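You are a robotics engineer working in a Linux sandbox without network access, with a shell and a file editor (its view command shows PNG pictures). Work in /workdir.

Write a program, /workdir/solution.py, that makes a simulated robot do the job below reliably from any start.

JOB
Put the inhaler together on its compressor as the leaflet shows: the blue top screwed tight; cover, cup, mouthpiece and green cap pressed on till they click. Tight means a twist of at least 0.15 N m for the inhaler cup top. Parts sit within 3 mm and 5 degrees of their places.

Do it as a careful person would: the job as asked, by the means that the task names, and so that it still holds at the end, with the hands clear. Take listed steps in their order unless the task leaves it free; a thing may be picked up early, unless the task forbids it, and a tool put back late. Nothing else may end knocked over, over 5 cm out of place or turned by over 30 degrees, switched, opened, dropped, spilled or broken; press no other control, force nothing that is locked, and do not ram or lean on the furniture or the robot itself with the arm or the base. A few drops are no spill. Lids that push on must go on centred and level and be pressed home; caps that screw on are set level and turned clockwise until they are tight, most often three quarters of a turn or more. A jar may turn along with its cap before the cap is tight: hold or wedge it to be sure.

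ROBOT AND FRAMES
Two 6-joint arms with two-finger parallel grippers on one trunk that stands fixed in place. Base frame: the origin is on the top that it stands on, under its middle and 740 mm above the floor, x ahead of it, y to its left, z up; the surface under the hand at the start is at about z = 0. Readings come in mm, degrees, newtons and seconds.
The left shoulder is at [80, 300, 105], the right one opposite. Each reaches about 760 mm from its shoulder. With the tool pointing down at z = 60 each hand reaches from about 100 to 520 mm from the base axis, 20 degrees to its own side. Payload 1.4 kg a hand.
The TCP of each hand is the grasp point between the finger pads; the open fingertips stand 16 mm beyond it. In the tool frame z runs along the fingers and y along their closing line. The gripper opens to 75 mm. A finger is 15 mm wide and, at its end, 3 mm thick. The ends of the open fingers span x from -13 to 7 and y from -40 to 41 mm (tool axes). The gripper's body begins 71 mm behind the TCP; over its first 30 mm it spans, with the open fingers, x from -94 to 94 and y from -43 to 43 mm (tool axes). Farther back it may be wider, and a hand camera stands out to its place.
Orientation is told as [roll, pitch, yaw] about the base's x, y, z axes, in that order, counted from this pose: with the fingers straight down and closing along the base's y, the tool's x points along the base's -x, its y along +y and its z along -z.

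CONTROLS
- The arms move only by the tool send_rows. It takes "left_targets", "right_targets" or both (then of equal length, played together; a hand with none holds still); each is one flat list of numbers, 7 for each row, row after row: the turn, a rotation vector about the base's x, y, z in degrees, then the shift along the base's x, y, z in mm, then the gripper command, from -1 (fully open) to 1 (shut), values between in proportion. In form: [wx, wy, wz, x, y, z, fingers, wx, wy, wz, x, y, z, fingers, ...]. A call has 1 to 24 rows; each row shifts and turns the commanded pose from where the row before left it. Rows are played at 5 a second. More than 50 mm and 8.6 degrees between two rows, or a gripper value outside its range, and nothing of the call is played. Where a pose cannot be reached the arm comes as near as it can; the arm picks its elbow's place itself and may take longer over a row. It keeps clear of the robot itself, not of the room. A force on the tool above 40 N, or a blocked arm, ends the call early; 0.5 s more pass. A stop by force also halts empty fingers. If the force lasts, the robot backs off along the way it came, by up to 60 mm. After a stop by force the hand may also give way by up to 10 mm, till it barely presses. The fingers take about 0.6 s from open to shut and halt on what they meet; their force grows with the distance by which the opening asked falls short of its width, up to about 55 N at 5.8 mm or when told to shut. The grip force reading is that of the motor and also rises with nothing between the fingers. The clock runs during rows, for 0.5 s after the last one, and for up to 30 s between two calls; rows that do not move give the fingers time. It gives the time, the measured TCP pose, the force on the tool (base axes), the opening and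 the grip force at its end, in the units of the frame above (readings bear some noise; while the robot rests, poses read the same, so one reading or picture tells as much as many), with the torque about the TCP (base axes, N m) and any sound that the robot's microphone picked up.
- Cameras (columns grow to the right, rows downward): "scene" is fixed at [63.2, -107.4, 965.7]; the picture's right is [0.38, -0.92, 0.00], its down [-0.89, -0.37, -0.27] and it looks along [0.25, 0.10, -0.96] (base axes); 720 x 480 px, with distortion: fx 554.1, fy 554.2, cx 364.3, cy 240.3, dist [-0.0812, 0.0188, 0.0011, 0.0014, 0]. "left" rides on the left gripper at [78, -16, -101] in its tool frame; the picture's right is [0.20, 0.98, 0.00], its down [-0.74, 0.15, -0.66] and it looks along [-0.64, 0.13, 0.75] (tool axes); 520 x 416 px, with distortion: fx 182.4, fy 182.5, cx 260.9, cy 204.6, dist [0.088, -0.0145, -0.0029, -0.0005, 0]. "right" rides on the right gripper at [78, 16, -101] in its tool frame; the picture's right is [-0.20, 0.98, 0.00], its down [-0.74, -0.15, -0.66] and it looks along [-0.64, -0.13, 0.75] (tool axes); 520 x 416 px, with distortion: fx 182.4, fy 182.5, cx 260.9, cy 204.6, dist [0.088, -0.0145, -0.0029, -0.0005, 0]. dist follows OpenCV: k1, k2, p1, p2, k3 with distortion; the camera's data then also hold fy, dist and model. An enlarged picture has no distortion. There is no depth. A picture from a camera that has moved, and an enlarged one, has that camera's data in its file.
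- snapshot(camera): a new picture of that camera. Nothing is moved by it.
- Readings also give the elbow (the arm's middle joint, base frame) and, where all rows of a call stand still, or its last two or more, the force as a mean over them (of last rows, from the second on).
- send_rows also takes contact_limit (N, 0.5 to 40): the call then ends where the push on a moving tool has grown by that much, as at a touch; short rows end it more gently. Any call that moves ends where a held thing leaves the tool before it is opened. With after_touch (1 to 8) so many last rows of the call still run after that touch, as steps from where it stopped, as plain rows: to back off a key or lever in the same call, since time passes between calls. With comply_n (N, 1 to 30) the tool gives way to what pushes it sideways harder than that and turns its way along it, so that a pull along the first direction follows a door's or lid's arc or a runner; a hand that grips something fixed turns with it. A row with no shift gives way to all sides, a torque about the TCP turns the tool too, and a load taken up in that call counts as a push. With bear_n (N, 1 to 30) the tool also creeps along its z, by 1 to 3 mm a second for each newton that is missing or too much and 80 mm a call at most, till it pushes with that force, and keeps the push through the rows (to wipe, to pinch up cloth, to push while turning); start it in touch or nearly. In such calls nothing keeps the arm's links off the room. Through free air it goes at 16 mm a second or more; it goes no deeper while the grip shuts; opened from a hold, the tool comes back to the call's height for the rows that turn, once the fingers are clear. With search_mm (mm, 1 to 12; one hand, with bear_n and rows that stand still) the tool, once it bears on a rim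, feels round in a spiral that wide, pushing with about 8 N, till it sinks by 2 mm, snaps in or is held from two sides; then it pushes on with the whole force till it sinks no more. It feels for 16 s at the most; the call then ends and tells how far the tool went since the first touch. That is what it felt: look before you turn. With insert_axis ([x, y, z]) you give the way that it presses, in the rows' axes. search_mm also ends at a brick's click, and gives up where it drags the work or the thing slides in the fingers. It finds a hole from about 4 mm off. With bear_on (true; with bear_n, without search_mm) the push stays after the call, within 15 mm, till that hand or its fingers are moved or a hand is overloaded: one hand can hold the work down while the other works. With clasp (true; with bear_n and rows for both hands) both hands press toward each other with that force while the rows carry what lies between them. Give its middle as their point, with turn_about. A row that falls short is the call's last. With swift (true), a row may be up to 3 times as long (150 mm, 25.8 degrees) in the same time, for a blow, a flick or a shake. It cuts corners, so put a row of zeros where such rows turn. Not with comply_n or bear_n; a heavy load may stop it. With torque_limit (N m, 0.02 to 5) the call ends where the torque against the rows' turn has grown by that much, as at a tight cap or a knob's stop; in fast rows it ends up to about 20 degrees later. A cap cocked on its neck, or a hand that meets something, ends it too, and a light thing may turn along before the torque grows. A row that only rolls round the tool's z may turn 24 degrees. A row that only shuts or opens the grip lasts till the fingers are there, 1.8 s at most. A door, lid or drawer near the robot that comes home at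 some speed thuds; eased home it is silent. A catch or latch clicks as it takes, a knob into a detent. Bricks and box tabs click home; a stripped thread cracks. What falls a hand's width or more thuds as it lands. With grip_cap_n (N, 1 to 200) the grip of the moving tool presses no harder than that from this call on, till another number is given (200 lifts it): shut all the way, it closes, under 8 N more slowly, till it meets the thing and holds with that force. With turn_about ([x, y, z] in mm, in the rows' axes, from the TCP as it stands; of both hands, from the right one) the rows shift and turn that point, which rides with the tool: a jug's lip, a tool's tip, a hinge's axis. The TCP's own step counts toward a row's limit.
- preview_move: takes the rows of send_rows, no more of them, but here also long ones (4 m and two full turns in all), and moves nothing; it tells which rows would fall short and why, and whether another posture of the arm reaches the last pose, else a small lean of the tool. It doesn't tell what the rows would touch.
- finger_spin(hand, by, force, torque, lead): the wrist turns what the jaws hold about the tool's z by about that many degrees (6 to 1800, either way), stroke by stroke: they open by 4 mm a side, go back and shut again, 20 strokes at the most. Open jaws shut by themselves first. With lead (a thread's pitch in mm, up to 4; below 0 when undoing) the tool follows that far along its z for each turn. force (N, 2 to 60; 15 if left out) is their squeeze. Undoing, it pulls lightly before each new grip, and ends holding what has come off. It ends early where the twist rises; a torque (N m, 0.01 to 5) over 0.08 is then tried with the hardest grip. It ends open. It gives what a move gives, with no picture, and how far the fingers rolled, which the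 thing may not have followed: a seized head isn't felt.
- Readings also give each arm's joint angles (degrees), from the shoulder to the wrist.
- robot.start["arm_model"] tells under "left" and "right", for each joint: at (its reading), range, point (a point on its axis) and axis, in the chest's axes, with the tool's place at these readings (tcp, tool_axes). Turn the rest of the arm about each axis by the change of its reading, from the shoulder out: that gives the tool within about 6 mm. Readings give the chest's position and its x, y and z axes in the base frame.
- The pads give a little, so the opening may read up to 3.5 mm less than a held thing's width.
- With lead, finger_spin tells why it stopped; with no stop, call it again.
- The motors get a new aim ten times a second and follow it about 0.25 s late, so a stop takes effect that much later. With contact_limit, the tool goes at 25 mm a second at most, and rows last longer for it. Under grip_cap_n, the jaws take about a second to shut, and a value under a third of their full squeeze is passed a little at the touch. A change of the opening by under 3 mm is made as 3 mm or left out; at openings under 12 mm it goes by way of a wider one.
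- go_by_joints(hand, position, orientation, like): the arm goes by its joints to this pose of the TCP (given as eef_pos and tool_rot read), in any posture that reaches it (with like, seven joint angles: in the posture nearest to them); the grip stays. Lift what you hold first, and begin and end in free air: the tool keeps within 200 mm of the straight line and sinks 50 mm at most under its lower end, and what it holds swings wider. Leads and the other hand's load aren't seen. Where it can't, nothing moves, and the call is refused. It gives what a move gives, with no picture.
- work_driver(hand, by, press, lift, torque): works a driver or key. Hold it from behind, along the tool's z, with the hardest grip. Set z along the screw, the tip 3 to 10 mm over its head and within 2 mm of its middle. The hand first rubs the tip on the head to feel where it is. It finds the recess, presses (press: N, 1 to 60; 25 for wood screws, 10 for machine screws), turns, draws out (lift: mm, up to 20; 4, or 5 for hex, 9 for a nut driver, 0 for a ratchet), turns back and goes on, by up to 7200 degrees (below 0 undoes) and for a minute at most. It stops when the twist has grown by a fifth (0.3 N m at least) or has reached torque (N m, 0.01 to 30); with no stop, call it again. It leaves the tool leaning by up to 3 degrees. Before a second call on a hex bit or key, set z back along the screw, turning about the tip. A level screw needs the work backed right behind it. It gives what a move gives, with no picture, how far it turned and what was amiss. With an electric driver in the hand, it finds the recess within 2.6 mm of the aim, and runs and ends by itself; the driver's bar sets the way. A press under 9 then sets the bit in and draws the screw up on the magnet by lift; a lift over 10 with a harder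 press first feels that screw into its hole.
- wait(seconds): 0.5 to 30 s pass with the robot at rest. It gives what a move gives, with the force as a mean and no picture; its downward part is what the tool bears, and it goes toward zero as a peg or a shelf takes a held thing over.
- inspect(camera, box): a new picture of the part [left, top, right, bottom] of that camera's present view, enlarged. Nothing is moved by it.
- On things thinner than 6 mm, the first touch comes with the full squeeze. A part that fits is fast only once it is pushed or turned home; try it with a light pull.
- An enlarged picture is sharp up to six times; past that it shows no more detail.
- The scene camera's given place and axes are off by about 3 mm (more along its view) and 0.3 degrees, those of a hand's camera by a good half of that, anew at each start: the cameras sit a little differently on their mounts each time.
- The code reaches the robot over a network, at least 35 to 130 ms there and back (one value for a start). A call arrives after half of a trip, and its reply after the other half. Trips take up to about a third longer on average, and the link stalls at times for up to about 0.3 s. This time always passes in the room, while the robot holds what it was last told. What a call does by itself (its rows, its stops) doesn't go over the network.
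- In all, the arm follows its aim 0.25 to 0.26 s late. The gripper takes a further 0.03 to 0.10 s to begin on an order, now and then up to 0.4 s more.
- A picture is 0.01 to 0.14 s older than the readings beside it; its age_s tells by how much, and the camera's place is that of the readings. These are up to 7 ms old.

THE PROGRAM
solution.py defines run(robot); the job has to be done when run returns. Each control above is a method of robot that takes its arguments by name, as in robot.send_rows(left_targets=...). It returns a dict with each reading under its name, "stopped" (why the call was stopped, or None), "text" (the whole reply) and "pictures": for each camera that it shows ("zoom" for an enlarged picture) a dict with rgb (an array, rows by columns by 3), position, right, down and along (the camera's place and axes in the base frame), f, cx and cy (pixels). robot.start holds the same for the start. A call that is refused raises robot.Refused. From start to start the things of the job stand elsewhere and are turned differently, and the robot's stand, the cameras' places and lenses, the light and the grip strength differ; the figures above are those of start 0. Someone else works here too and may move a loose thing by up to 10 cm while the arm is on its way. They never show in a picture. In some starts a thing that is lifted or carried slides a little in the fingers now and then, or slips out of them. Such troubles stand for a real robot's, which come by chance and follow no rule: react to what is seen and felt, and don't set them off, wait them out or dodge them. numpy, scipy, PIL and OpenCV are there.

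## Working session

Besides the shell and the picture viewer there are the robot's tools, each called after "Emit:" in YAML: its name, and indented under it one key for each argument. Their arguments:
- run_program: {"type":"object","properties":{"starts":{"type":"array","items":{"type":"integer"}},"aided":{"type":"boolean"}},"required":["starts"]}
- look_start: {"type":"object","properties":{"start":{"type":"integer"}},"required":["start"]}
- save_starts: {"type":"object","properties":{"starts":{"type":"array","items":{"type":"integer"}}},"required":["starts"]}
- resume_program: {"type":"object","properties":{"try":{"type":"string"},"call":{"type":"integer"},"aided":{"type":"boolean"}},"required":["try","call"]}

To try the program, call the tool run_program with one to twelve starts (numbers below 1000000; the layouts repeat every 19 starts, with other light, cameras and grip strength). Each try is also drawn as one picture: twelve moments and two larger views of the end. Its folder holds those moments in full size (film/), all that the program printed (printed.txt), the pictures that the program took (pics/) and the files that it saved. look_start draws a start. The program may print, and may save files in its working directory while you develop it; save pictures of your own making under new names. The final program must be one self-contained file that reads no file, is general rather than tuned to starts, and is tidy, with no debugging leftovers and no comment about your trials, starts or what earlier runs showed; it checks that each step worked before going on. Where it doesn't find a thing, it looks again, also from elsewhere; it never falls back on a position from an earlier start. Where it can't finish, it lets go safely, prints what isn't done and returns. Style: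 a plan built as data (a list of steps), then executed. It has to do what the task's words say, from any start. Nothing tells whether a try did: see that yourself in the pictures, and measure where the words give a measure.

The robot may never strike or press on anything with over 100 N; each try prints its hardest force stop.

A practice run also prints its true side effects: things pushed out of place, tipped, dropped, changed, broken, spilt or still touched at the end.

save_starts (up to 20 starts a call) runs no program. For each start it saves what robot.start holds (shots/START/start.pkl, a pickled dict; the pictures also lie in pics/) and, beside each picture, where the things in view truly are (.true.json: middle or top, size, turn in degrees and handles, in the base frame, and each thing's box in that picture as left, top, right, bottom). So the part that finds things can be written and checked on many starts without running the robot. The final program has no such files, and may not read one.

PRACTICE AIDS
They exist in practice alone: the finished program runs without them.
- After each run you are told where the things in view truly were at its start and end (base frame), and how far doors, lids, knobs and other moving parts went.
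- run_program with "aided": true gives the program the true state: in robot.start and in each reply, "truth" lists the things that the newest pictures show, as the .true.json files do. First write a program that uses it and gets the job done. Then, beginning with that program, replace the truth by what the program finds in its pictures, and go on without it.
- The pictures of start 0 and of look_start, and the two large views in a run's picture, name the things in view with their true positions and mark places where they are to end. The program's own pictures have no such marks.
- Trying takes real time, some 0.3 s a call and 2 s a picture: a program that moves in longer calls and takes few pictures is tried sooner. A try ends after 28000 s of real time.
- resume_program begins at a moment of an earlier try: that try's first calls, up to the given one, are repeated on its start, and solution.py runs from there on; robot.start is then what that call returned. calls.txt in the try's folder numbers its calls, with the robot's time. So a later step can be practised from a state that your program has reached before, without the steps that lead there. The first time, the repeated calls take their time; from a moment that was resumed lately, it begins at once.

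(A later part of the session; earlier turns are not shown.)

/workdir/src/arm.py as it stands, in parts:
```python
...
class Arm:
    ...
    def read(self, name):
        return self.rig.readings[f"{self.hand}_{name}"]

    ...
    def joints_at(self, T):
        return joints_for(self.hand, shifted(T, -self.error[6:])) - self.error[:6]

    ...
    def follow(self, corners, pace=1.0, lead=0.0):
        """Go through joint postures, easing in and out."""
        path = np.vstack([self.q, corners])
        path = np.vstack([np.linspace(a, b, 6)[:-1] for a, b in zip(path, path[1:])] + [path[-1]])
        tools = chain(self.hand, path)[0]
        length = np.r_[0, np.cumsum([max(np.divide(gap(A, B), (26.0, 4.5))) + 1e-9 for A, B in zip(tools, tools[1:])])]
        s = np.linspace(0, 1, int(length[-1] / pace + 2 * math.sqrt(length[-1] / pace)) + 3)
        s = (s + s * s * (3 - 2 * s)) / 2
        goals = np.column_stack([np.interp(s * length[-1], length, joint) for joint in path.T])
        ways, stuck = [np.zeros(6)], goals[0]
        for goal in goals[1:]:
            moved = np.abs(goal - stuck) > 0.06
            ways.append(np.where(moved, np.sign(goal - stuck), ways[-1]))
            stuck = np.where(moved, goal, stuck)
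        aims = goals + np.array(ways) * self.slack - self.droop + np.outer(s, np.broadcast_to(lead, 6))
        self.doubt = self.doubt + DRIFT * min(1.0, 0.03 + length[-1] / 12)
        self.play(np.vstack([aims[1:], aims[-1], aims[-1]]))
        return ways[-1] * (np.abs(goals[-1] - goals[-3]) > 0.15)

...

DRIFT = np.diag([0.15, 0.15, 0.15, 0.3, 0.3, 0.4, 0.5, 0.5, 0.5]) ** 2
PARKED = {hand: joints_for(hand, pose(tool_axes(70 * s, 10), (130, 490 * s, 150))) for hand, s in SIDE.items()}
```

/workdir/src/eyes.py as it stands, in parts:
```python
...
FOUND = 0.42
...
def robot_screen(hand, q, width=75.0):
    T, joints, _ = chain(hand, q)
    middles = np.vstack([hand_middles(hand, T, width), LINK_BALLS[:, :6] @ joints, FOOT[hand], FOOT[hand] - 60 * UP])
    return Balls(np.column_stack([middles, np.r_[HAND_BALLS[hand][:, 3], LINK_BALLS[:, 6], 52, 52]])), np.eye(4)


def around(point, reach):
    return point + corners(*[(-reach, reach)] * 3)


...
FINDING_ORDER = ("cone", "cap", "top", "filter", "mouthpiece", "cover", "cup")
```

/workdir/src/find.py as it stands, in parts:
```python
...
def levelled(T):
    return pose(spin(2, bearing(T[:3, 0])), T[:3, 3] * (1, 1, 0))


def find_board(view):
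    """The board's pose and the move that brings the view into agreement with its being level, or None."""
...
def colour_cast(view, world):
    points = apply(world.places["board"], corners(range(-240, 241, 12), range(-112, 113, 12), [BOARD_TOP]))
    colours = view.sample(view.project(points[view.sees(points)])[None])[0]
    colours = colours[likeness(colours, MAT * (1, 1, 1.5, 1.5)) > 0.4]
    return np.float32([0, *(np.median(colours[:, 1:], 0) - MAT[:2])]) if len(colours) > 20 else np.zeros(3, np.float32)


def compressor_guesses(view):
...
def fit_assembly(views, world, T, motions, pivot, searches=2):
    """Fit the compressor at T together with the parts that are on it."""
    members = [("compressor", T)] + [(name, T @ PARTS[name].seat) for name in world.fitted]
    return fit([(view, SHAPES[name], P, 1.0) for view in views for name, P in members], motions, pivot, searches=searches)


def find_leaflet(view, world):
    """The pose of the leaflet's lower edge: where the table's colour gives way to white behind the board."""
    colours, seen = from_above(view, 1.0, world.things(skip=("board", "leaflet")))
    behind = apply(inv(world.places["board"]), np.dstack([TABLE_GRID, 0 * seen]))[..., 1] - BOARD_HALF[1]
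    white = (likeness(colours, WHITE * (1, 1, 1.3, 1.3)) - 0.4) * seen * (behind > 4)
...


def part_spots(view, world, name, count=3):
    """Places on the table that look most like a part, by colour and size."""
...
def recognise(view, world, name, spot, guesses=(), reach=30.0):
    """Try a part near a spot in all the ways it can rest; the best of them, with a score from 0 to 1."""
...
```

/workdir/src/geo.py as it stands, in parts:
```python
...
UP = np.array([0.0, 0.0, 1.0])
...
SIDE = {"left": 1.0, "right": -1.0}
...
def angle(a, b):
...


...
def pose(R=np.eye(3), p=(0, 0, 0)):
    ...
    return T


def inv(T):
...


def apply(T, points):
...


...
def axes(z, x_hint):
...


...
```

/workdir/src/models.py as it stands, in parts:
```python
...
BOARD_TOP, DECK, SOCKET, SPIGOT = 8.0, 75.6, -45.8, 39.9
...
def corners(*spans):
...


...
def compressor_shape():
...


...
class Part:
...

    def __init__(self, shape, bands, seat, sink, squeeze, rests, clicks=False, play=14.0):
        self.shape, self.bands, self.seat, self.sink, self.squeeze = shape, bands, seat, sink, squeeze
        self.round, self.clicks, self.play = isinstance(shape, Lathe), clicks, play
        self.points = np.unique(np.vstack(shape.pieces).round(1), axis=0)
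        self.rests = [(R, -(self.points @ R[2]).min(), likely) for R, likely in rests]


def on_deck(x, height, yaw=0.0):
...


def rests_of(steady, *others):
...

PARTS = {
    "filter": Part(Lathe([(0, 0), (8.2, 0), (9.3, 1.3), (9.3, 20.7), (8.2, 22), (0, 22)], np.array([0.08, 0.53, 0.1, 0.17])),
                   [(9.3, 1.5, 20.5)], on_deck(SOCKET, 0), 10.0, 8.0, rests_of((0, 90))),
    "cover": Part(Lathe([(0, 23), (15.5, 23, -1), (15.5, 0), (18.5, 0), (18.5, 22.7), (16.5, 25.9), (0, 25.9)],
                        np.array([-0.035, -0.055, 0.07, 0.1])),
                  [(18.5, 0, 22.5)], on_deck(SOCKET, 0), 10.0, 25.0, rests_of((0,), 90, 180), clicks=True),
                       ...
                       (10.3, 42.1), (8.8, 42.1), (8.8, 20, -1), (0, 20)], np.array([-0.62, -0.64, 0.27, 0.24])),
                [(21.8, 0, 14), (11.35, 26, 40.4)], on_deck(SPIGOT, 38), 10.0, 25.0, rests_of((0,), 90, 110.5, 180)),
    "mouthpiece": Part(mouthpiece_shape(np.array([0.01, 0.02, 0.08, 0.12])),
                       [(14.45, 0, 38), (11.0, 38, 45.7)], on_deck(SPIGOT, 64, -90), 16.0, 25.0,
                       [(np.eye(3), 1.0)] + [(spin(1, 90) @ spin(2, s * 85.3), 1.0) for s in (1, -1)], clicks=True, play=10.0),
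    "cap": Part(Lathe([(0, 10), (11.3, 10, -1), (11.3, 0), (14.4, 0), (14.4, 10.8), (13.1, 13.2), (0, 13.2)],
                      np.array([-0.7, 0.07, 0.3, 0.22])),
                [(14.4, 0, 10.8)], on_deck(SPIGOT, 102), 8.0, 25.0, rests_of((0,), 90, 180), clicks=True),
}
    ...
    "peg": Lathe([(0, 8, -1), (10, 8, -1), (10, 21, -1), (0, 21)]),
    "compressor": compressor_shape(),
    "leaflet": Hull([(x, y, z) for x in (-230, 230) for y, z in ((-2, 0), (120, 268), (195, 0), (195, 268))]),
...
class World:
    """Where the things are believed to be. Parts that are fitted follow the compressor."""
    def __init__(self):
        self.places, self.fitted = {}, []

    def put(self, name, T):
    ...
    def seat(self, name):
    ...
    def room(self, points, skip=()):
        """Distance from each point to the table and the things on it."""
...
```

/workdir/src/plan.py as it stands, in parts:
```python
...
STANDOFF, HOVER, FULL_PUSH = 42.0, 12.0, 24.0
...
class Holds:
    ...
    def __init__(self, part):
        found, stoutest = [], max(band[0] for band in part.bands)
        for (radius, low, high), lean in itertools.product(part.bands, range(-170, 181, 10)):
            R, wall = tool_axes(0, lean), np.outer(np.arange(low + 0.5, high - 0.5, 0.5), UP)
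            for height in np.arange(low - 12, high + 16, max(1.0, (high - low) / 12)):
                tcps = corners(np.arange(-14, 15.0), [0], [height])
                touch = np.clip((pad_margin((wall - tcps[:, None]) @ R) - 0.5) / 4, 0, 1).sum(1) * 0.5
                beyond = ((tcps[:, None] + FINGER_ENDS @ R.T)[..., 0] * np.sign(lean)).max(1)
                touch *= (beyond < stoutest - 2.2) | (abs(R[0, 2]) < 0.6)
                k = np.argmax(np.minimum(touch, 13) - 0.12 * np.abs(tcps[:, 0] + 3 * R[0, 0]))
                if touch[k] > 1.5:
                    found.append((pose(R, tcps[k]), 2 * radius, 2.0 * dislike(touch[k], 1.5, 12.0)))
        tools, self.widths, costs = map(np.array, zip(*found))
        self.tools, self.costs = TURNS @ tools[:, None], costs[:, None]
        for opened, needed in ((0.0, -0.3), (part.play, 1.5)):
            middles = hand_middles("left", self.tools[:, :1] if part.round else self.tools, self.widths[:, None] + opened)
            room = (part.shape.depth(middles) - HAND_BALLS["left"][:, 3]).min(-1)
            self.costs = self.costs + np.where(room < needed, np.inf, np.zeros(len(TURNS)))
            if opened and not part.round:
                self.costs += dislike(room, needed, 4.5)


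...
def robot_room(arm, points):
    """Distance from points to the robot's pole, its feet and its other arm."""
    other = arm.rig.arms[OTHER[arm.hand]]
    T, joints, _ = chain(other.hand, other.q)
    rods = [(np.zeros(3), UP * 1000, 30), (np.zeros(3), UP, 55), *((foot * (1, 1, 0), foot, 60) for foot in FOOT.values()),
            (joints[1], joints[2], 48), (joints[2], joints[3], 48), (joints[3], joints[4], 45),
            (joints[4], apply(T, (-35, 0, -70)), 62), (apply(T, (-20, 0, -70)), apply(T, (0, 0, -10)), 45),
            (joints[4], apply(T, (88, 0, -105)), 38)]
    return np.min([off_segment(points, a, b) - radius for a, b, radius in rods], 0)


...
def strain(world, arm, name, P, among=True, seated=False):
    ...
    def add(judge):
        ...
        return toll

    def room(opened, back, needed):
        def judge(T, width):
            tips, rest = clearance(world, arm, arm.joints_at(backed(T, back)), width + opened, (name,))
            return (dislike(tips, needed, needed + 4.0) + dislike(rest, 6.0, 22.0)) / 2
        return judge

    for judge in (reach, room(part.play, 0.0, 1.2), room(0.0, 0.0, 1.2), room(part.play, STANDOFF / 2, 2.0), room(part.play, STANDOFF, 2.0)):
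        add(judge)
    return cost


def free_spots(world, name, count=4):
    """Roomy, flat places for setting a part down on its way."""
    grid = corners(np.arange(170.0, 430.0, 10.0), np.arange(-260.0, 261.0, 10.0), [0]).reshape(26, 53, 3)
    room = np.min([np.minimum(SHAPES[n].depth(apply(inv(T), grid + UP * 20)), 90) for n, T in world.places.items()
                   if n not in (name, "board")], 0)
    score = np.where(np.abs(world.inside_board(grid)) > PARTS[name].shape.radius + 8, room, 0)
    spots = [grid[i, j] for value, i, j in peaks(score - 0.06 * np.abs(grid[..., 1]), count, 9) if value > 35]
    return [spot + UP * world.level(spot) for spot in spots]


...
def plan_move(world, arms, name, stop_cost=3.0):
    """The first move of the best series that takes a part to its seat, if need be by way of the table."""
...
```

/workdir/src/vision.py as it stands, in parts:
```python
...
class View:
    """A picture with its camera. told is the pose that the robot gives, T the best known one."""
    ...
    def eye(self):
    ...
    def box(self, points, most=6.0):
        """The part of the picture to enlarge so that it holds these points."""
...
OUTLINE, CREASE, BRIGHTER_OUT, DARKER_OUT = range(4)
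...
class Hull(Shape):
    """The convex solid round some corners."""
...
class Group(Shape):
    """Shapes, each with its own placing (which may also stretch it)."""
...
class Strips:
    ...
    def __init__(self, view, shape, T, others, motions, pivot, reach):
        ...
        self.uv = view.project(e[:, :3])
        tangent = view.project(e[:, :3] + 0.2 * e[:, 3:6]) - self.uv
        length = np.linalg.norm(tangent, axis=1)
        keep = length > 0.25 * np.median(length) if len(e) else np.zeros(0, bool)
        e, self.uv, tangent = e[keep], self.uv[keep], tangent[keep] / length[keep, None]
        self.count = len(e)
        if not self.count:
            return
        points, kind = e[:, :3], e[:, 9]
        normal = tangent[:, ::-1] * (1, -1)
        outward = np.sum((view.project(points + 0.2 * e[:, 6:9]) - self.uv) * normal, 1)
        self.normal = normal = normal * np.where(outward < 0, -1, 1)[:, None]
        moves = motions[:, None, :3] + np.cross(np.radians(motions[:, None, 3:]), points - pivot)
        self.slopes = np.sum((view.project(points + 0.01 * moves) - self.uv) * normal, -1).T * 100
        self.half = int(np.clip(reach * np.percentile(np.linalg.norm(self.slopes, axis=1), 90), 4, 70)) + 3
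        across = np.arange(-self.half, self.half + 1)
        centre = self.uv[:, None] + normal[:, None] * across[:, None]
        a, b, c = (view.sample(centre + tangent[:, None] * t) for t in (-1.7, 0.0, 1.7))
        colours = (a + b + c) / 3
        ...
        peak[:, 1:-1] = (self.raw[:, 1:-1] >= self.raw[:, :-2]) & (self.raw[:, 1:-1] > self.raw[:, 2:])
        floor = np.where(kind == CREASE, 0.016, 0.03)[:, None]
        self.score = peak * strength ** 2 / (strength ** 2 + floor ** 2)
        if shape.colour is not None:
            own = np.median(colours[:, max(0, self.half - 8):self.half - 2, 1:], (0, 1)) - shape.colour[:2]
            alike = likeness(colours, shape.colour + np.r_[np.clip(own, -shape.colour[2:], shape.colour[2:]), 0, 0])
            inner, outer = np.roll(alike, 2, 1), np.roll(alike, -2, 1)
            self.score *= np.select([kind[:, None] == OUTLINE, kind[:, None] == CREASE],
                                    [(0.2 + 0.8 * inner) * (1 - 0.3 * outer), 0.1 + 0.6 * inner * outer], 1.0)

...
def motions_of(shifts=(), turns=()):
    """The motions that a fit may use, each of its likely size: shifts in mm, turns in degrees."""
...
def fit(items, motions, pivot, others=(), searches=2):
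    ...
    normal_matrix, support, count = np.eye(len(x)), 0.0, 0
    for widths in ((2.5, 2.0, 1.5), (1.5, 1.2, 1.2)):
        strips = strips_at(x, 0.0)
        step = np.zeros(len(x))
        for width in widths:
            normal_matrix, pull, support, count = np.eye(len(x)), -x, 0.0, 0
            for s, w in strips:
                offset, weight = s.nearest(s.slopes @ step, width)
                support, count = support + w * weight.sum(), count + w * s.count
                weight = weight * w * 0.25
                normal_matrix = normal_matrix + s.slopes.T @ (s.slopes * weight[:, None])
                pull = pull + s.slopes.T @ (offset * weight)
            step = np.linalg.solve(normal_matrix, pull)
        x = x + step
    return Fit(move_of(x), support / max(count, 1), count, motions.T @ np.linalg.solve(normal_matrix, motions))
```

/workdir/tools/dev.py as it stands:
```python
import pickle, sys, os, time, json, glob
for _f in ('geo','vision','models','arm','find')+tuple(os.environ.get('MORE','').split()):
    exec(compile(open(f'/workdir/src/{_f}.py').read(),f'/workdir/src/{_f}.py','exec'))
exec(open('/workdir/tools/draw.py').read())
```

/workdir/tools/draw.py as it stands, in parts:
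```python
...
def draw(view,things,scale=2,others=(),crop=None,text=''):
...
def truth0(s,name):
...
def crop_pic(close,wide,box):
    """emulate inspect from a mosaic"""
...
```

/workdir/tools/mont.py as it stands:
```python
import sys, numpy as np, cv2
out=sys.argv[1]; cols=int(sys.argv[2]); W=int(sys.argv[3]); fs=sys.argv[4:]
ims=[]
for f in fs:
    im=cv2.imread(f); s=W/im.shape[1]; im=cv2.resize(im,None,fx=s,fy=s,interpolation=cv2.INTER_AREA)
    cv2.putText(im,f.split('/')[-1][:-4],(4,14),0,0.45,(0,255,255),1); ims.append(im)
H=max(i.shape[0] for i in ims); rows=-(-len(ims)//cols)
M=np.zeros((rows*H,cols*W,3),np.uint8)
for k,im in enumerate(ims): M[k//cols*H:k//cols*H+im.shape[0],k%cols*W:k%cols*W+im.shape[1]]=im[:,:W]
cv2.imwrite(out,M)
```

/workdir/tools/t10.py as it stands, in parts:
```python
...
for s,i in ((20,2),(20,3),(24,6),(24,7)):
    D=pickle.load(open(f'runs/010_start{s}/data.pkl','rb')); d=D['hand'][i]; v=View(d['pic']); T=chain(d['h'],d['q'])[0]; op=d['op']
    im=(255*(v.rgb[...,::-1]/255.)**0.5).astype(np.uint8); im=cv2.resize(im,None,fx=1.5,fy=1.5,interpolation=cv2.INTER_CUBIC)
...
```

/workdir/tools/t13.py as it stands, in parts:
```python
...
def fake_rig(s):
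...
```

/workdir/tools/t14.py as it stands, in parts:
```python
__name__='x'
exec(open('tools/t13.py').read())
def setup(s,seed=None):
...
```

```bash
cd /workdir && f(){ sed -e 's/ \+/ /g; s/\[ /[/g; s/\.0\b//g; s/tilt \([0-9]*\) z/t\1 z/g' | cut -c1-${1:-150}; }; sed -n '/plan top/,$p' runs/014_start21/log.txt | grep -E "seat|down|F[0-9]|eased|END|>>|ST|SETB|plan" | f; echo; sed -n '/plan top/,$p' runs/014_start23/log.txt | grep -E "down|END|>>|ST|SETB" | f 130 | grep -v "grip 10" | head -48
```

```text
[264.7] plan top left final cost 3.3 w 22.7 alpha 40 h 43 q [50. 43. 68. 30. 93. 5.] [8. 7. 92. 61. 55. -56.] 2.0s
[290.3] seat top miss [0.6 -0. 20.7] tilt 0.4 top true [405, 176, 158] yaw 8 t1 z [136, 179]
[298.8] seat top miss [-0.7 -0.7 15.1] tilt 0.3 top true [404, 175, 152] yaw 7 t1 z [130, 173]
[303.4] seat top miss [0. -0.3 13.1] tilt 0.4 top true [405, 175, 150] yaw 7 t1 z [128, 171]
[306.2] down [2.4 0.4 9.3] F [4. 0.4 6.3] op 21.6 clicks 2
[307.6] F2 [2.5 0.3 9. ] F [2.9 0.3 5.5] op 21.6 clicks 2
[309.2] eased [2.4 -0.2 9.2] F [2.8 -0.3 5.3] op 21.6 clicks 2
[309.2] seat top miss [1.1 0.8 8.1] tilt 1.1 top true [406, 176, 145] yaw 5 t0 z [123, 166]
[313.6] END top true [406, 176, 145] yaw 5 t0 z [124, 166]
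[313.6] STROKE left 135 rise 8.029549115415548 lean 40 [0. 0. 8.3] [30. 13.8 91.9 65.3 128.9 75.2] [7.7 15.1 90.2 67.8 50.8 -75.4]
[331] ST grip 10 42.2 11.5 [406, 176, 145] yaw 5 t0 z [123, 166] [406, 176, 100] yaw -163 t0 z [76, 124]
[337.5] ST 45 pos [1.4 -2.2 -3.1] rot [-0.5 0. 0.3] F [4.9 -3.2 2.8] M [0.05, 0, 0.07]
[343.8] ST 90 pos [1.7 -1.2 -4.2] rot [-0. 0.3 0. ] F [-2.6 -1.7 0.3] M [0.04, -0.12, 0.14]
[350] ST 135 pos [1.2 -0.8 -5.5] rot [0.5 0.3 -0.2] F [-4.5 -2.7 -0.5] M [0.12, -0.05, 0.06]
[351.4] ST after [406, 176, 143] yaw -130 t0 z [122, 164] [406, 176, 100] yaw -163 t0 z [76, 124]
[365.5] ST grip 10 43.4 11.2 [406, 176, 143] yaw -131 t0 z [122, 164] [406, 176, 100] yaw -163 t0 z [76, 124]
[372] ST 45 pos [2.1 -2. 0.1] rot [-0.7 -0.3 0.5] F [1.9 -1.7 2.8] M [-0.03, -0.01, 0.13]
[378.5] ST 90 pos [1.9 -2. -1. ] rot [-0.5 -0.2 0.4] F [-1.8 -1.5 0.2] M [-0.08, 0.01, 0.1]
[384.9] ST 135 pos [1.1 -1.7 -2.1] rot [-0.1 0.3 0.2] F [-4.9 -2.1 0.5] M [0.05, 0.06, 0.08]
[386.4] ST after [406, 176, 142] yaw 95 t0 z [121, 163] [406, 176, 100] yaw -163 t0 z [76, 124]
[399.7] ST grip 10 42.2 10.3 [406, 176, 142] yaw 95 t0 z [121, 163] [406, 176, 100] yaw -163 t0 z [76, 124]
[406.2] ST 45 pos [2.6 -2.2 -0.3] rot [-0.8 -0.3 0.7] F [2.7 -1.5 3.5] M [-0.16, 0.04, 0.1]
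[412.7] ST 90 pos [2.4 -2.5 -1.5] rot [-0.7 -0. 0.6] F [-3.1 -0.8 0.4] M [-0.08, 0.09, 0.1]
[419.1] ST 135 pos [1.3 -2.1 -2.6] rot [-0.2 0.3 0.4] F [-2.5 -1.5 0.2] M [0.09, 0.14, 0.08]
[420.6] ST after [406, 176, 141] yaw -41 t0 z [120, 162] [406, 176, 100] yaw -163 t0 z [76, 124]
[433.9] ST grip 10 43.5 7.6 [406, 176, 141] yaw -41 t0 z [120, 162] [406, 176, 100] yaw -163 t0 z [76, 124]
[440.4] ST 45 pos [2.7 -2.2 -0.8] rot [-0.7 -0.1 0.5] F [4.6 -2.8 3.4] M [-0.02, 0.02, 0.1]
[446.9] ST 90 pos [2.2 -2.4 -2.2] rot [-0.1 -0. 0.2] F [-3.9 -0.7 -0.5] M [-0.02, -0.04, 0.15]
[453.1] ST 135 pos [1.1 -2.4 -3.4] rot [0.2 0.1 0.2] F [-4.4 -2.4 1. ] M [0.06, 0.02, 0.07]
[454.6] ST after [406, 176, 140] yaw -175 t0 z [119, 161] [406, 176, 100] yaw -163 t0 z [76, 124]
[468.6] ST grip 10 42.4 11.7 [406, 176, 140] yaw -175 t0 z [119, 161] [406, 176, 100] yaw -163 t0 z [76, 124]
[475.2] ST 45 pos [2.2 -2. 0.1] rot [-0.5 -0.7 0.6] F [3.1 -2.1 3.6] M [-0.01, 0.08, 0.07]
[481.6] ST 90 pos [2.1 -2.3 -1. ] rot [-0.4 -0. 0.3] F [-3.5 -1.3 1.3] M [-0.03, 0.03, 0.11]
[488.2] ST 135 pos [1.1 -2. -2.3] rot [-0.1 0.3 0.4] F [-3.8 -2.2 0.3] M [0.12, 0.14, 0.1]
[489.6] ST after [406, 176, 139] yaw 50 t0 z [118, 160] [406, 176, 100] yaw -163 t0 z [76, 124]
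[503] ST grip 18 43.4 14.7 [406, 176, 139] yaw 49 t0 z [118, 160] [406, 176, 100] yaw -163 t0 z [76, 124]
[509.5] ST 45 pos [2.3 -2.1 -1. ] rot [-0.5 -0.4 0.5] F [4.4 -2.4 3.4] M [0, 0.05, 0.08]
[516] ST 90 pos [2. -2.4 -2. ] rot [-0.2 -0. 0.3] F [-3.5 -0.5 -0.8] M [-0.07, 0.03, 0.08]
[522.3] ST 135 pos [0.9 -2.3 -3.2] rot [0. 0.3 0.1] F [-4.6 -1.7 0.7] M [0.09, 0, 0.07]
[523.7] ST after [406, 176, 138] yaw -85 t0 z [117, 159] [406, 176, 100] yaw -163 t0 z [76, 124]
[536.9] ST grip 30 42.1 27.6 [406, 176, 138] yaw -85 t0 z [117, 159] [406, 176, 100] yaw -163 t0 z [76, 124]
[543.4] ST 45 pos [2.8 -2.2 -0.4] rot [-0.2 -0.4 0.6] F [4.4 -2.1 3.6] M [-0.07, 0.06, 0.08]
[549.9] ST 90 pos [2.3 -2.7 -1.8] rot [-0.3 -0.3 0.4] F [-2.9 -0.4 0.4] M [-0.03, 0.05, 0.13]
[556.3] ST 135 pos [1. -2.8 -2.7] rot [0.2 -0.3 -0.3] F [-4.8 -1.4 0.2] M [-0.05, -0.19, 0.09]
[557.8] ST after [406, 176, 137] yaw 136 t0 z [116, 158] [406, 176, 100] yaw -163 t0 z [76, 124]
[571] ST grip 55 43 56.5 [406, 176, 137] yaw 136 t0 z [116, 158] [406, 176, 100] yaw -163 t0 z [76, 124]
[577.5] ST 45 pos [2. -2.3 -2.9] rot [-0.7 -0.2 0.7] F [5.1 -2. 2.9] M [-0.08, 0.23, 0.11]
[584] ST 90 pos [1.6 -2.5 -3.9] rot [-0.3 0.2 0.9] F [-1.6 -0.3 0.9] M [-0.15, 0.29, 0.1]
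[590.5] ST 135 pos [1.3 -1.4 -5.2] rot [0.4 1. 2.1] F [-5.7 -2.4 -0.1] M [0.05, -0.28, 0.77]
[591.9] ST after [406, 177, 136] yaw 4 t0 z [115, 157] [406, 177, 100] yaw -164 t0 z [76, 124]
[604.5] plan mouthpiece left final cost 8.3 w 22 alpha 60 h 54 q [66. 7. 130. 31. 118. -98.] [-1. 2. 99. 55. 34. -58.] 1.1s
[642] SETBACK the compressor isn't where it was
 seat = self.eyes.find_seat(arm, name)
 File "solution.py", line 1500, in find_seat

[299.7] down [-1.8 -1. 8.7] F [3. -0.4 6.1] op 22.1 clicks 2
[306.9] END top true [339, 20, 145] yaw 29 t0 z [124, 166]
[306.9] STROKE left 150 rise 8.34519774772555 lean 40 [5. -8.7 -4.3] [58.9 23. 81.6 70.4 129.2 89.9] [34. 21. 84.5 66.7 49.4 -83.4
[330.8] ST 50 pos [-1.2 -0.2 -1.8] rot [-0.3 0.5 -0.1] F [1.9 -4.7 3.8] M [0.01, 0.06, 0.12]
[337.3] ST 100 pos [-0.7 0.2 -3.6] rot [-0. 0.4 -0.1] F [-4.1 0.7 0.2] M [0.02, -0.05, 0.07]
[343.8] ST 150 pos [-1.5 1.2 -5.1] rot [0.7 0.8 -0.1] F [-5.8 0.4 -0.1] M [0.03, -0.08, 0.08]
[345.2] ST after [339, 20, 143] yaw -121 t0 z [122, 164] [339, 20, 100] yaw -121 t0 z [76, 124]
[366.7] ST 50 pos [1.6 -1.5 -0.8] rot [-0.4 0.1 0.4] F [2.2 -4.5 3.3] M [-0.03, 0.07, 0.1]
[373.5] ST 100 pos [0.3 -2.5 -3. ] rot [0. 0.3 -0.3] F [-3.2 1.1 0.2] M [0.04, -0.01, 0.05]
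[380] ST 150 pos [-2.7 -1.5 -4.5] rot [0.1 0.9 -0.1] F [-5.5 0.5 0.6] M [0.15, 0.02, 0.09]
[381.4] ST after [339, 20, 142] yaw 89 t0 z [121, 163] [339, 20, 100] yaw -121 t0 z [76, 124]
[403.4] ST 50 pos [1.7 -1.6 -1.2] rot [-0.4 -0.1 0.6] F [2.9 -3.5 2.7] M [-0.09, 0.09, 0.08]
[410.1] ST 100 pos [0.5 -3. -3.1] rot [0. 0.4 -0.2] F [-4.5 -0.8 -0.6] M [0.04, -0.03, 0.08]
[416.7] ST 150 pos [-2.9 -1.8 -4.6] rot [0.5 0.9 -0. ] F [-5.5 -0.3 0. ] M [0.08, 0.02, 0.1]
[418] ST after [339, 20, 141] yaw -62 t0 z [120, 162] [339, 20, 100] yaw -121 t0 z [76, 124]
[439.6] ST 50 pos [2.5 -1.5 -2.1] rot [-0.3 0. 0.4] F [3. -4.7 2.1] M [-0.03, 0.06, 0.08]
[446.6] ST 100 pos [0.8 -3.3 -3.8] rot [-0.1 0.4 -0.5] F [-2.8 -1.4 -0.4] M [0.01, -0.06, 0.08]
[453.2] ST 150 pos [-3.4 -2.1 -5.8] rot [0.3 1.4 -0.5] F [-6. 0. -0.2] M [0.03, -0.07, 0.07]
[454.6] ST after [339, 20, 140] yaw 148 t0 z [119, 161] [339, 20, 100] yaw -121 t0 z [76, 124]
[475.8] ST 50 pos [3. -1.7 -1.3] rot [-0.2 -0. 0.6] F [2.8 -3.9 2.6] M [0.05, 0.05, 0.08]
[482.6] ST 100 pos [1.1 -3.6 -3.2] rot [-0.1 0.3 -0.5] F [-4.7 -0.5 -0.1] M [0.09, -0.2, 0.09]
[489.2] ST 150 pos [-3.3 -2.4 -4.6] rot [0.1 1.2 -0.3] F [-5.9 -0.5 -0.3] M [0.11, 0.04, 0.05]
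[490.5] ST after [339, 20, 138] yaw -3 t0 z [117, 159] [339, 20, 100] yaw -121 t0 z [76, 124]
[505.2] ST grip 18 42.4 15.2 [339, 20, 138] yaw -3 t0 z [117, 159] [339, 20, 100] yaw -121 t0 z [76, 124]
[512] ST 50 pos [2.7 -1.5 -0.9] rot [-0.5 -0.2 0.2] F [1.6 -3.9 2.7] M [0.03, 0.09, 0.08]
[518.6] ST 100 pos [0.9 -3.4 -3. ] rot [-0.6 0.2 -0.3] F [-4.4 0.3 0.7] M [0.02, -0.02, 0.11]
[525.1] ST 150 pos [-3.3 -2. -4.4] rot [0. 1. -0.3] F [-5.9 0.3 0.4] M [0.07, -0.03, 0.05]
[526.5] ST after [339, 20, 137] yaw -153 t0 z [116, 158] [339, 20, 100] yaw -121 t0 z [76, 124]
[541] ST grip 30 42.6 25.9 [339, 20, 137] yaw -153 t0 z [116, 158] [339, 20, 100] yaw -121 t0 z [76, 124]
[548] ST 50 pos [2.3 -1.2 -0.7] rot [-0.2 -0. 0.3] F [1.5 -4.2 3.1] M [-0.02, -0.06, 0.08]
[554.7] ST 100 pos [0.8 -2.8 -2.4] rot [0.1 0.2 -0.6] F [-3.9 -0.1 0.4] M [-0.01, -0.18, 0.07]
[561.2] ST 150 pos [-2.4 -1.9 -3.6] rot [0. 0.4 -0.4] F [-6.5 0.1 -0.2] M [-0.01, -0.26, 0.05]
[562.6] ST after [339, 21, 136] yaw 55 t0 z [115, 157] [339, 21, 100] yaw -121 t0 z [76, 124]
[576.9] ST grip 55 42.3 56.8 [339, 20, 136] yaw 55 t0 z [115, 157] [339, 20, 100] yaw -121 t0 z [76, 124]
[583.8] ST 50 pos [-4.5 2.5 -1.2] rot [-1.4 1.6 4.2] F [-2.7 -5.4 5.5] M [0.31, 0.04, 1.23]
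[590.7] ST 100 pos [0.2 7.4 -3.3] rot [1. 2.9 6.5] F [-5.1 0.5 1.7] M [0.15, -0.02, 1.3]
[597.9] ST 150 pos [-0.6 31.1 -4.6] rot [7.7 2. 4.1] F [-7. 6.9 2.6] M [0.08, -0.82, 0.75]
[599.2] ST after [347, 69, 136] yaw -50 t0 z [115, 157] [347, 69, 100] yaw 160 t0 z [76, 124]
[610.9] SETBACK the left arm fell short t: 610.1
```

```bash
cd /workdir
for s in 21 38; do grep -E "correct|grip" runs/014_start$s/log.txt | tail -3 | cut -c1-190; done; grep -E "plan|seat" runs/014_start38/log.txt | cut -c1-150; python tools/mont.py pics/a.png 3 520 $(ls runs/014_start21/ov*.jpg | tail -3) $(ls runs/014_start38/ov*.jpg | tail -3)
```

```text
[ 629.7]  grip mouthpiece sup 0.66 n 265 [2.1 1.  0.4] [ 0.6 -0.3 -1.2] op 20.3 22.3 ov080
[ 642.0]  grip mouthpiece sup 0.51 n 147 [-0.1 -0.   0.2] [ 0.2 -0.6  0.1] op 20.3 22.3 
[ 642.0]  correct left sup 0.37 n 116 move [ 1.8  5.4 -6.8] [0.4 1.1 0. ] err [-0.6 -0.   0.5 -1.2  0.  -2.  -6.8 -6.4 -4.4] 0.3s ov081 ov082
[ 293.5]  correct right sup 0.42 n 216 move [ 6.4  3.1 -4.7] [0.1 0.5 0.5] err [ 0.9 -0.4 -0.6  1.8  1.4 -3.7 -6.2  0.7  0.2] 0.1s ov060 ov061
[ 302.4]  grip cup sup 0.33 n 367 [ 0.2  0.  -0.8] [-0.  -0.9 -0. ] op 36.3 26.7 
[ 302.4]  correct right sup 0.26 n 202 move [ 0.3 -0.6 -0.3] [-0.1  0.1  0.1] err [ 0.9 -0.4 -0.6  1.8  1.4 -3.7 -6.2  0.7  0.2] 0.1s ov062 ov063
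[  55.4] plan filter left via [267.8  27.8  17.3] tilt 90 cost 9.4 w 18.6 alpha 80 h 10 q [ 79.  10. 122.  47. 100. -99.] [ 65.  26.  99.  60.  99. -6
[  94.9] plan filter left final cost 5.8 w 18.6 alpha 70 h 23 q [ 70.  31.  93.  65. 108. -60.] [ 51.  15. 121. -24. 110.  10.] 0.5s
[ 117.2] seat filter miss [ 1.5  0.1 20.9] tilt 1.1 filter true [412.0, -69.0, 108.0] yaw 25.0 tilt 1 z [97.0, 120.0]
[ 125.4] seat filter miss [ 1.1 -0.5 18.1] tilt 0.4 filter true [412.0, -68.0, 105.0] yaw 26.0 tilt 0 z [94.0, 117.0]
[ 133.2] seat filter miss [-1.1 -0.2 14.8] tilt 0.3 filter true [410.0, -69.0, 102.0] yaw 25.0 tilt 0 z [91.0, 113.0]
[ 136.3] seat filter miss [-0.3 -0.7 13.2] tilt 0.3 filter true [412.0, -68.0, 100.0] yaw 25.0 tilt 0 z [89.0, 111.0]
[ 144.6] seat filter miss [ 2.3 -3.2 11.3] tilt 2.0 filter true [413.0, -72.0, 98.0] yaw 25.0 tilt 2 z [86.0, 109.0]
[ 148.7] plan cover left final cost 3.5 w 37.0 alpha 30 h 22 q [ 44.  -3. 129.  38. 114.  59.] [ 42.  40.  58.  57.  73. -26.] 1.2s
[ 174.3] seat cover miss [-2.7  2.4 24.1] tilt 1.2 cover true [414.0, -68.0, 114.0] yaw -46.0 tilt 1 z [100.0, 127.0]
[ 178.7] seat cover miss [ 1.   0.5 17.5] tilt 0.8 cover true [418.0, -70.0, 107.0] yaw -46.0 tilt 1 z [94.0, 120.0]
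[ 186.5] seat cover miss [ 0.1  1.1 14.7] tilt 0.5 cover true [417.0, -69.0, 104.0] yaw -46.0 tilt 1 z [91.0, 117.0]
[ 194.3] seat cover miss [-0.5 -0.6 12.2] tilt 0.1 cover true [416.0, -71.0, 101.0] yaw -46.0 tilt 0 z [88.0, 115.0]
[ 212.6] seat cover miss [ 0.7 -0.4  0. ] tilt 0.2 cover true [417.0, -71.0, 89.0] yaw -46.0 tilt 0 z [76.0, 102.0]
[ 216.7] plan cup right via [267.  107.   26.9] tilt 90 cost 6.8 w 37.8 alpha 50 h 11 q [ 32.   1. 129.  31.  54. -61.] [ 67.  19. 111.  12. 104.  17.
[ 269.3] plan cup right final cost 3.9 w 37.8 alpha 50 h 38 q [ 68.  14. 118.  10. 104.  23.] [  60.   31.   91.   43.  137. -106.] 0.5s
[ 293.5] seat cup miss [-6.9 -0.9 30.4] tilt 1.3 cup true [418.0, 23.0, 119.0] yaw 152.0 tilt 1 z [94.0, 143.0]
    seat = self.eyes.find_seat(arm, name)
  File "solution.py", line 1500, in find_seat
```

View /workdir/pics/a.png

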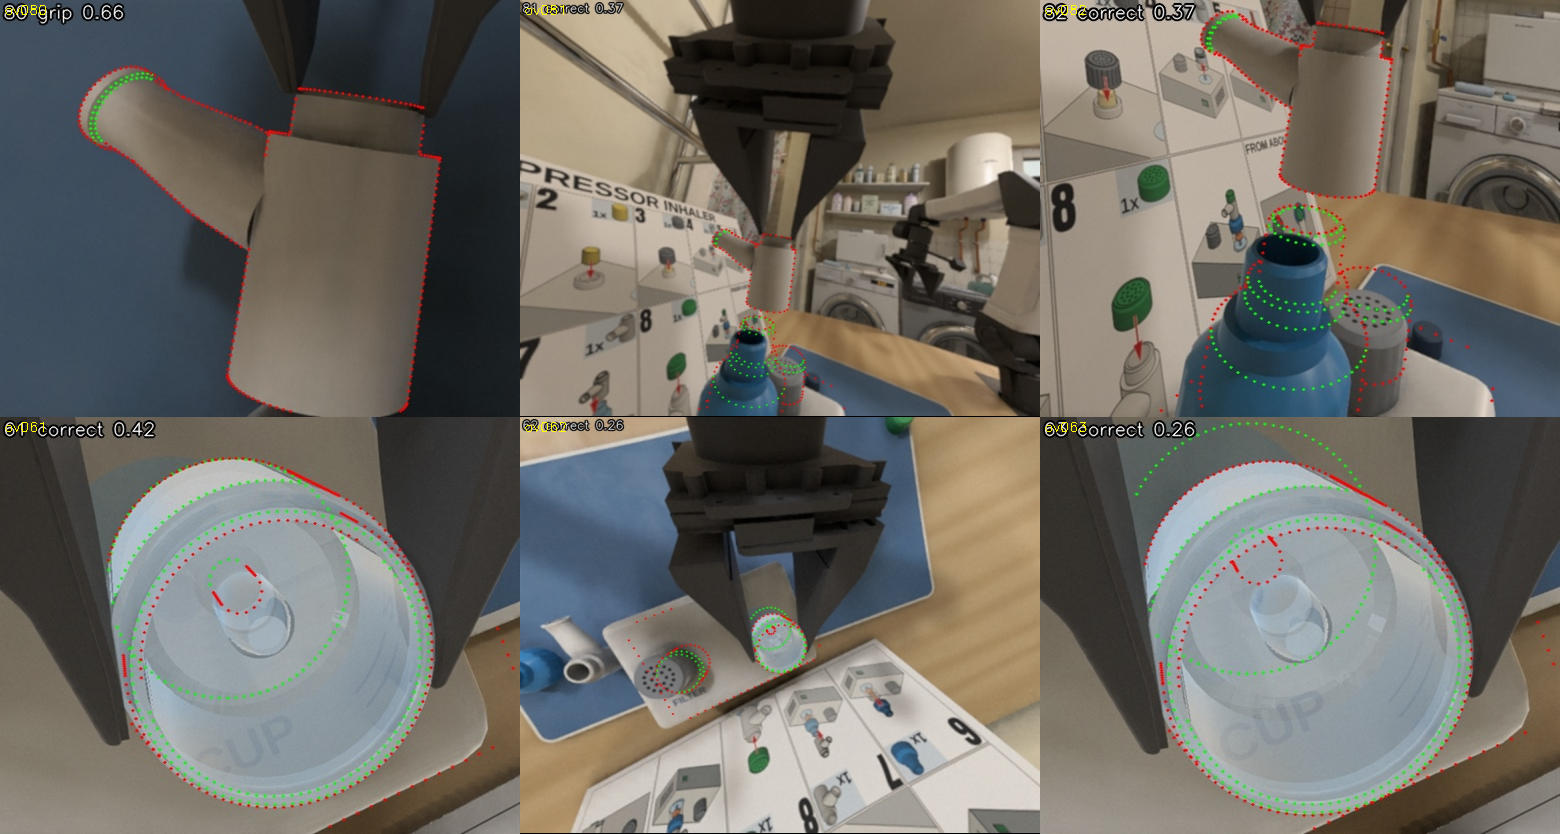

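```bash
cd /workdir && python tools/t14.py 7 filter 1 mouthpiece 4 mouthpiece 5 mouthpiece| grep -v ^all; python - <<'E'
exec(open('/workdir/tools/draw.py').read())
import json
for s in range(19):
    print(s,' '.join(f"{n[:4]}{tuple(int(v) for v in truth0(s,n)['centre'][:2])}".replace(' ','') for n in ('compressor','filter','cover','cup','cone','top','mouthpiece','cap')))
E
```

```text
left src 
left dst -50: 28..28(1) | -40: 28..28(1) | -30: 28..31(3) | -20: 29..32(3) | -10: 29..31(2) | 0: 28..31(3) | 10: 29..31(2) | 20: 29..32(3) | 30: 29..31(2) | 40: 28..29(2) | 50: 28..28(1) | 60: 26..28(2) | 70: 23..26(3)
right src 
right dst -50: 28..28(1) | -40: 28..28(1) | -30: 28..31(3) | -20: 29..32(3) | 20: 29..32(3) | 30: 29..31(2) | 40: 28..29(2) | 50: 28..28(1) | 60: 26..28(2) | 70: 23..26(3)
left src 
left dst 40: 20..56c(13) | 50: 16..55c(13) | 60: 16..54c(13) | 70: 26..52c(9) | 80: 10..50c(10) | 90: 13..48c(9)
right src 
right dst -70: 16..39(7) | -60: 16..54c(11) | -50: 16..55c(11) | -40: 16..56c(12) | -30: 20..42(7) | -20: 20..29(4) | 20: 55c..57c(3) | 30: 45..57c(5) | 40: 23..56c(9) | 50: 16..55c(10) | 60: 16..54c(11) | 70: 13..52c(7) | 80: 48c..50c(3) | 90: 47c..48c(2)
left src 
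left dst -70: 54c..54c(1) | -60: 53c..54c(2) | -50: 54c..55c(2) | -40: 55c..56c(2) | -30: 48..48(1) | 20: 20..48(10) | 30: 16..57c(14) | 40: 20..56c(13) | 50: 16..55c(13) | 60: 16..54c(13) | 70: 26..52c(9) | 80: 10..50c(10)
right src 
right dst -60: 53c..54c(2) | -50: 54c..55c(2) | -40: 55c..56c(2) | -30: 55c..57c(3) | 20: 20..20(1) | 30: 16..57c(14) | 40: 20..56c(13) | 50: 16..55c(13) | 60: 16..54c(13) | 70: 26..52c(9) | 80: 48c..50c(3) | 90: 48c..48c(1)
left src 
left dst -50: 55c..55c(1) | -40: 55c..56c(2) | -30: 56c..57c(2) | 20: 20..42(7) | 30: 16..57c(14) | 40: 20..56c(13) | 50: 16..55c(13) | 60: 16..54c(13) | 70: 26..52c(9) | 80: 10..50c(10) | 90: 13..48c(9)
right src 
right dst -40: 16..56c(14) | 30: 16..57c(14) | 40: 20..56c(13) | 50: 16..55c(13) | 60: 16..54c(13) | 70: 26..52c(9) | 80: 48c..50c(3) | 90: 48c..48c(1)Traceback (most recent call last):
  File "<stdin>", line 1, in <module>
  File "<string>", line 1, in <module>
NameError: name 'np' is not defined
```

```bash
cd /workdir && python - <<'E'
p='src/vision.py'; s=open(p).read()
s=s.replace('''        points, kind = e[:, :3], e[:, 9]
''','''        points, kind = e[:, :3], e[:, 9]
        self.worth = np.where(kind == CREASE, 0.3, 1.0)
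''')
s=s.replace("support, count = support + w * weight.sum(), count + w * s.count","support, count = support + w * weight @ s.worth, count + w * s.worth.sum()")
s=s.replace("(0.2 + 0.8 * inner) * (1 - 0.3 * outer), 0.1 + 0.6 * inner * outer]","(0.2 + 0.8 * inner) * (1 - 0.2 * outer), 0.1 + 0.6 * inner * outer]")
open(p,'w').write(s)

p='src/models.py'; s=open(p).read()
s=s.replace("on_deck(SPIGOT, 38), 10.0","on_deck(SPIGOT, 39.4), 9.5").replace("on_deck(SPIGOT, 64, -90)","on_deck(SPIGOT, 65.4, -90)").replace("on_deck(SPIGOT, 102)","on_deck(SPIGOT, 103.4)")
s=s.replace('''    "compressor": compressor_shape(),''','''    "plates": Group([Hull(corners((20, 100), (200 * s, 400 * s), (0, 10))) for s in (1, -1)]),
    "compressor": compressor_shape(),''')
s=s.replace("self.places, self.fitted = {}, []",'self.places, self.fitted = {"plates": np.eye(4)}, []')
s=s.replace("rests, clicks=False, play=14.0):","rests, clicks=False, play=14.0, length=0.0, stroke=0):")
s=s.replace("        self.points = np.unique","        self.length, self.stroke = length, stroke\n        self.points = np.unique")
s=s.replace("10.0, 8.0, rests_of((0, 90)))","10.0, 8.0, rests_of((0, 90)), length=22.0)").replace("clicks=True, play=10.0)","clicks=True, play=10.0, length=45.7)").replace("rests_of((0,), 90, 110.5, 180))","rests_of((0,), 90, 110.5, 180), stroke=75)")
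open(p,'w').write(s)

p='src/arm.py'; s=open(p).read()
s=s.replace("DRIFT = np.diag([0.15, 0.15, 0.15, 0.3, 0.3, 0.4, 0.5, 0.5, 0.5]) ** 2","DRIFT = np.diag([0.25, 0.25, 0.3, 0.7, 0.9, 1.4, 1.5, 1.5, 1.5]) ** 2")
s=s.replace("self.doubt = self.doubt + DRIFT * min(1.0, 0.03 + length[-1] / 12)","self.doubt = self.doubt + DRIFT * min(1.0, 0.015 + length[-1] / 16)")
open(p,'w').write(s)

p='src/plan.py'; s=open(p).read()
s=s.replace("(beyond < stoutest - 2.2)","(beyond < 0.73 * stoutest)")
s=s.replace('''        tools, self.widths, costs =''','''        for s, beyond in itertools.product((1, -1) if part.length else (), (0.45 * stoutest, 0.7 * stoutest)):
            found.append((pose(axes((1, 0, 0), (0, s, 0)), (beyond - 16, 0, part.length / 2)), part.length, 1.0))
        tools, self.widths, costs =''')
s=s.replace("(foot * (1, 1, 0), foot, 60)","(foot * (1, 1, 0), foot, 45)")
s=s.replace('''    for judge in (reach, room(part.play, 0.0, 1.2), room(0.0, 0.0, 1.2), room(part.play, STANDOFF / 2, 2.0), room(part.play, STANDOFF, 2.0)):
        add(judge)
    return cost''','''    for judge in (reach, room(part.play, 0.0, 1.2), room(0.0, 0.0, 1.2), room(part.play, STANDOFF / 2, 2.0),
                  room(part.play, STANDOFF, 2.0)):
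        add(judge)
    return np.max([np.roll(cost, k, 1) for k in range(1 + seated * part.stroke // 15)], 0)''')
s=s.replace('''if n not in (name, "board")], 0)''','''if n not in (name, "board", "plates")], 0)''')
open(p,'w').write(s)
E
cat > tools/t12.py <<'E'
__name__='x'
exec(open('tools/t13.py').read())
ims=[]; Ws={}
for s in map(int,sys.argv[1:]):
    t0=time.time(); D=pickle.load(open(f'runs/010_start{s}/data.pkl','rb')); W=World(); v=View(D['wide'])
    v.screens=[robot_screen(h,PARKED[h]) for h in SIDE]
    r=find_board(v)
    if r is None: print(s,'no board'); continue
    W.put('board',r[0]); v.T=r[1]@v.T; cast=colour_cast(v,W); v.features-=cast
    def zoom(P):
        z=View(crop_pic(D['close'],v,v.box(P)),cast); z.T=v.T; z.screens=v.screens; return z
    b=truth0(s,'board'); off=(r[0][:3,3]-b['centre'])*(1,1,0)
    G=compressor_guesses(v); z=zoom(apply(G[0],corners((-110,110),(-80,80),(0,90))))
    R=[fit_assembly([z],W,T,motions_of(np.diag([4,4,.5]),[UP*3]),T[:3,3]) for T in G]; k=int(np.argmax([f.support*min(1,f.count/150) for f in R]))
    C=levelled(R[k].move@G[k]); c=truth0(s,'compressor'); W.put('compressor',C); print(s,f'comp {R[k].support:.2f}',end=' ')
    W.put('leaflet',find_leaflet(v,W))
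    for n in FINDING_ORDER:
        sc=[];best=None
        for sp in part_spots(v,W,n):
            z=zoom(around(sp,42)); g=recognise(z,W,n,sp); sc.append(g.score)
            if best is None or g.score>best[0].score: best=(g,z)
        if best is None or best[0].T is None: print(n,'none',end='; '); continue
        g,z=best; c=truth0(s,n); d=np.linalg.norm((apply(g.T,[18.5,0,23] if n=='mouthpiece' else PARTS[n].shape.centre)-c['centre']-off))
        print(n[:3],','.join(f'{100*x:.0f}' for x in sc),f"d{d:.0f} t{angle(g.T[:3,2],UP):.0f}/{c['tilt']}",end='; ')
        if g.score>FOUND: W.put(n,g.T)
    print(round(time.time()-t0,1)); pickle.dump(W.places,open(f'worlds/{s%19}.pkl','wb'))
E
mkdir -p worlds; python tools/t12.py 20 21 22 23 24 26 27 28
cat > tools/t15.py <<'E'
__name__='x'
exec(open('tools/t13.py').read())
for s in map(int,sys.argv[2:]):
    W=World(); W.places.update(pickle.load(open(f'worlds/{s}.pkl','rb'))); rig=fake_rig(s); arms=list(rig.arms.values())
    for n in PARTS:
        for k in range(4 if n in W.places and (n[:3] in sys.argv[1] or sys.argv[1]=='all') else 0):
            t=time.time()
            try: m=plan_move(W,arms,n)
            except Setback as e: print(s,e); break
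            G=inv(W.places[n])@m.pick
            print(s,n[:5],m.arm.hand[0],'final' if m.final else f'via t{angle(m.goal[:3,2],UP):.0f}',f'c{m.cost:.1f} w{m.width:.0f} a{angle(G[:3,2],-UP):.0f} h{G[2,3]:.0f}',*m.arm.joints_at(m.pick).round().astype(int),'|',*m.arm.joints_at(m.place).round().astype(int),f'{time.time()-t:.0f}s')
            W.put(n,m.goal)
            if m.final: break
        W.fitted.append(n); W.put(n,W.seat(n))
E
python tools/t15.py mou 1 2 3 4 5 7 8 9; python tools/t15.py fil,top 7
```

```text
20 comp 0.81 con 62 d0 t0/0; cap 65 d1 t0/0; top 53 d2 t0/0; fil 70,11,10 d0 t0/0; mou 31,67,26 d2 t90/90; cov 75,23,1 d1 t0/0; cup 60,34,0 d1 t90/90; 5.9
21 comp 0.71 con 67 d1 t0/0; cap none; top 65 d1 t0/0; fil 83,28,5 d1 t0/0; mou 82,33,27 d1 t90/90; cov 73,25,18 d2 t0/0; cup 62,33,18 d1 t90/90; 7.1
22 comp 0.85 con 59 d0 t0/0; cap 66 d1 t0/0; top 60 d2 t0/0; fil 86,17,13 d1 t0/0; mou 27,74,34 d1 t91/90; cov 7,75,29 d1 t0/0; cup 59,8,36 d1 t90/90; 6.5
23 comp 0.82 con 67 d0 t0/0; cap 77 d2 t20/19; top 63 d2 t0/0; fil 80,8,16 d0 t0/0; mou 85,31,32 d1 t90/90; cov 25,86,28 d0 t0/0; cup 52,39,39 d3 t99/103; 7.0
24 comp 0.79 con 65 d1 t0/0; cap 65 d1 t0/0; top 64 d1 t0/0; fil 83,11 d1 t0/0; mou 77,28,20 d1 t90/90; cov 30,25,70 d3 t21/21; cup 60,39,33 d1 t90/90; 6.7
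26 comp 0.87 con 63 d0 t0/0; cap 63 d1 t0/0; top 58 d2 t0/0; fil 74,14,16 d1 t90/90; mou 82,26,32 d2 t90/90; cov 30,70,24 d3 t25/25; cup 64,35,25 d1 t90/90; 6.3
27 comp 0.83 con 70 d1 t0/0; cap 71 d1 t0/0; top 59 d2 t0/0; fil 76,15,17 d1 t0/0; mou 27,75,25 d1 t90/90; cov 26,84,23 d1 t0/0; cup 72,39,40 d1 t90/90; 6.0
28 comp 0.84 con 58 d1 t0/0; cap 73 d2 t25/24; top 56 d3 t14/14; fil 78,20,18 d1 t0/0; mou 79,29,31 d2 t90/90; cov 69,23,31 d0 t0/0; cup 63,37,37 d2 t89/90; 6.4
1 mouth r final c9.3 w22 a80 h48 -12 4 129 32 68 55 | 14 -38 150 -11 58 -6 4s
2 mouth l final c8.3 w22 a60 h54 68 8 130 29 119 -97 | 0 -1 102 51 34 -57 4s
3 mouth r via t90 c13.2 w29 a110 h1 2 15 110 35 90 -22 | 47 50 55 70 70 -88 4s
3 mouth r final c8.9 w22 a70 h51 67 49 65 56 116 -67 | 6 -18 125 28 29 -41 4s
4 mouth l via t0 c11.5 w22 a50 h55 24 37 81 45 53 -76 | 65 4 140 58 136 -60 4s
4 mouth l final c3.3 w29 a30 h39 9 -25 143 42 67 -47 | 50 12 81 62 107 31 0s
5 mouth r via t0 c11.5 w22 a50 h55 32 12 120 7 92 12 | -16 8 135 55 43 66 4s
5 mouth r final c3.4 w29 a40 h36 35 -29 150 24 112 28 | 55 22 70 66 124 55 0s
7 mouth r via t90 c11.6 w29 a110 h4 56 9 123 53 110 -87 | 68 1 132 59 107 -66 5s
7 mouth r final c8.4 w22 a60 h54 4 16 120 67 71 46 | 27 13 88 45 37 -49 5s
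8 mouth r via t90 c11.7 w29 a110 h4 14 4 129 36 72 99 | 2 14 117 60 72 44 5s
8 mouth r final c8.4 w22 a60 h54 62 1 137 47 120 -70 | 26 10 92 39 40 -43 5s
9 mouth l final c9.3 w22 a80 h48 65 51 58 60 114 -46 | 12 -30 147 -15 57 -7 4s
7 no way to take the filter to its place
7 top r final c3.2 w23 a30 h43 9 2 121 27 87 -5 | 39 23 71 62 71 -36 3s
```

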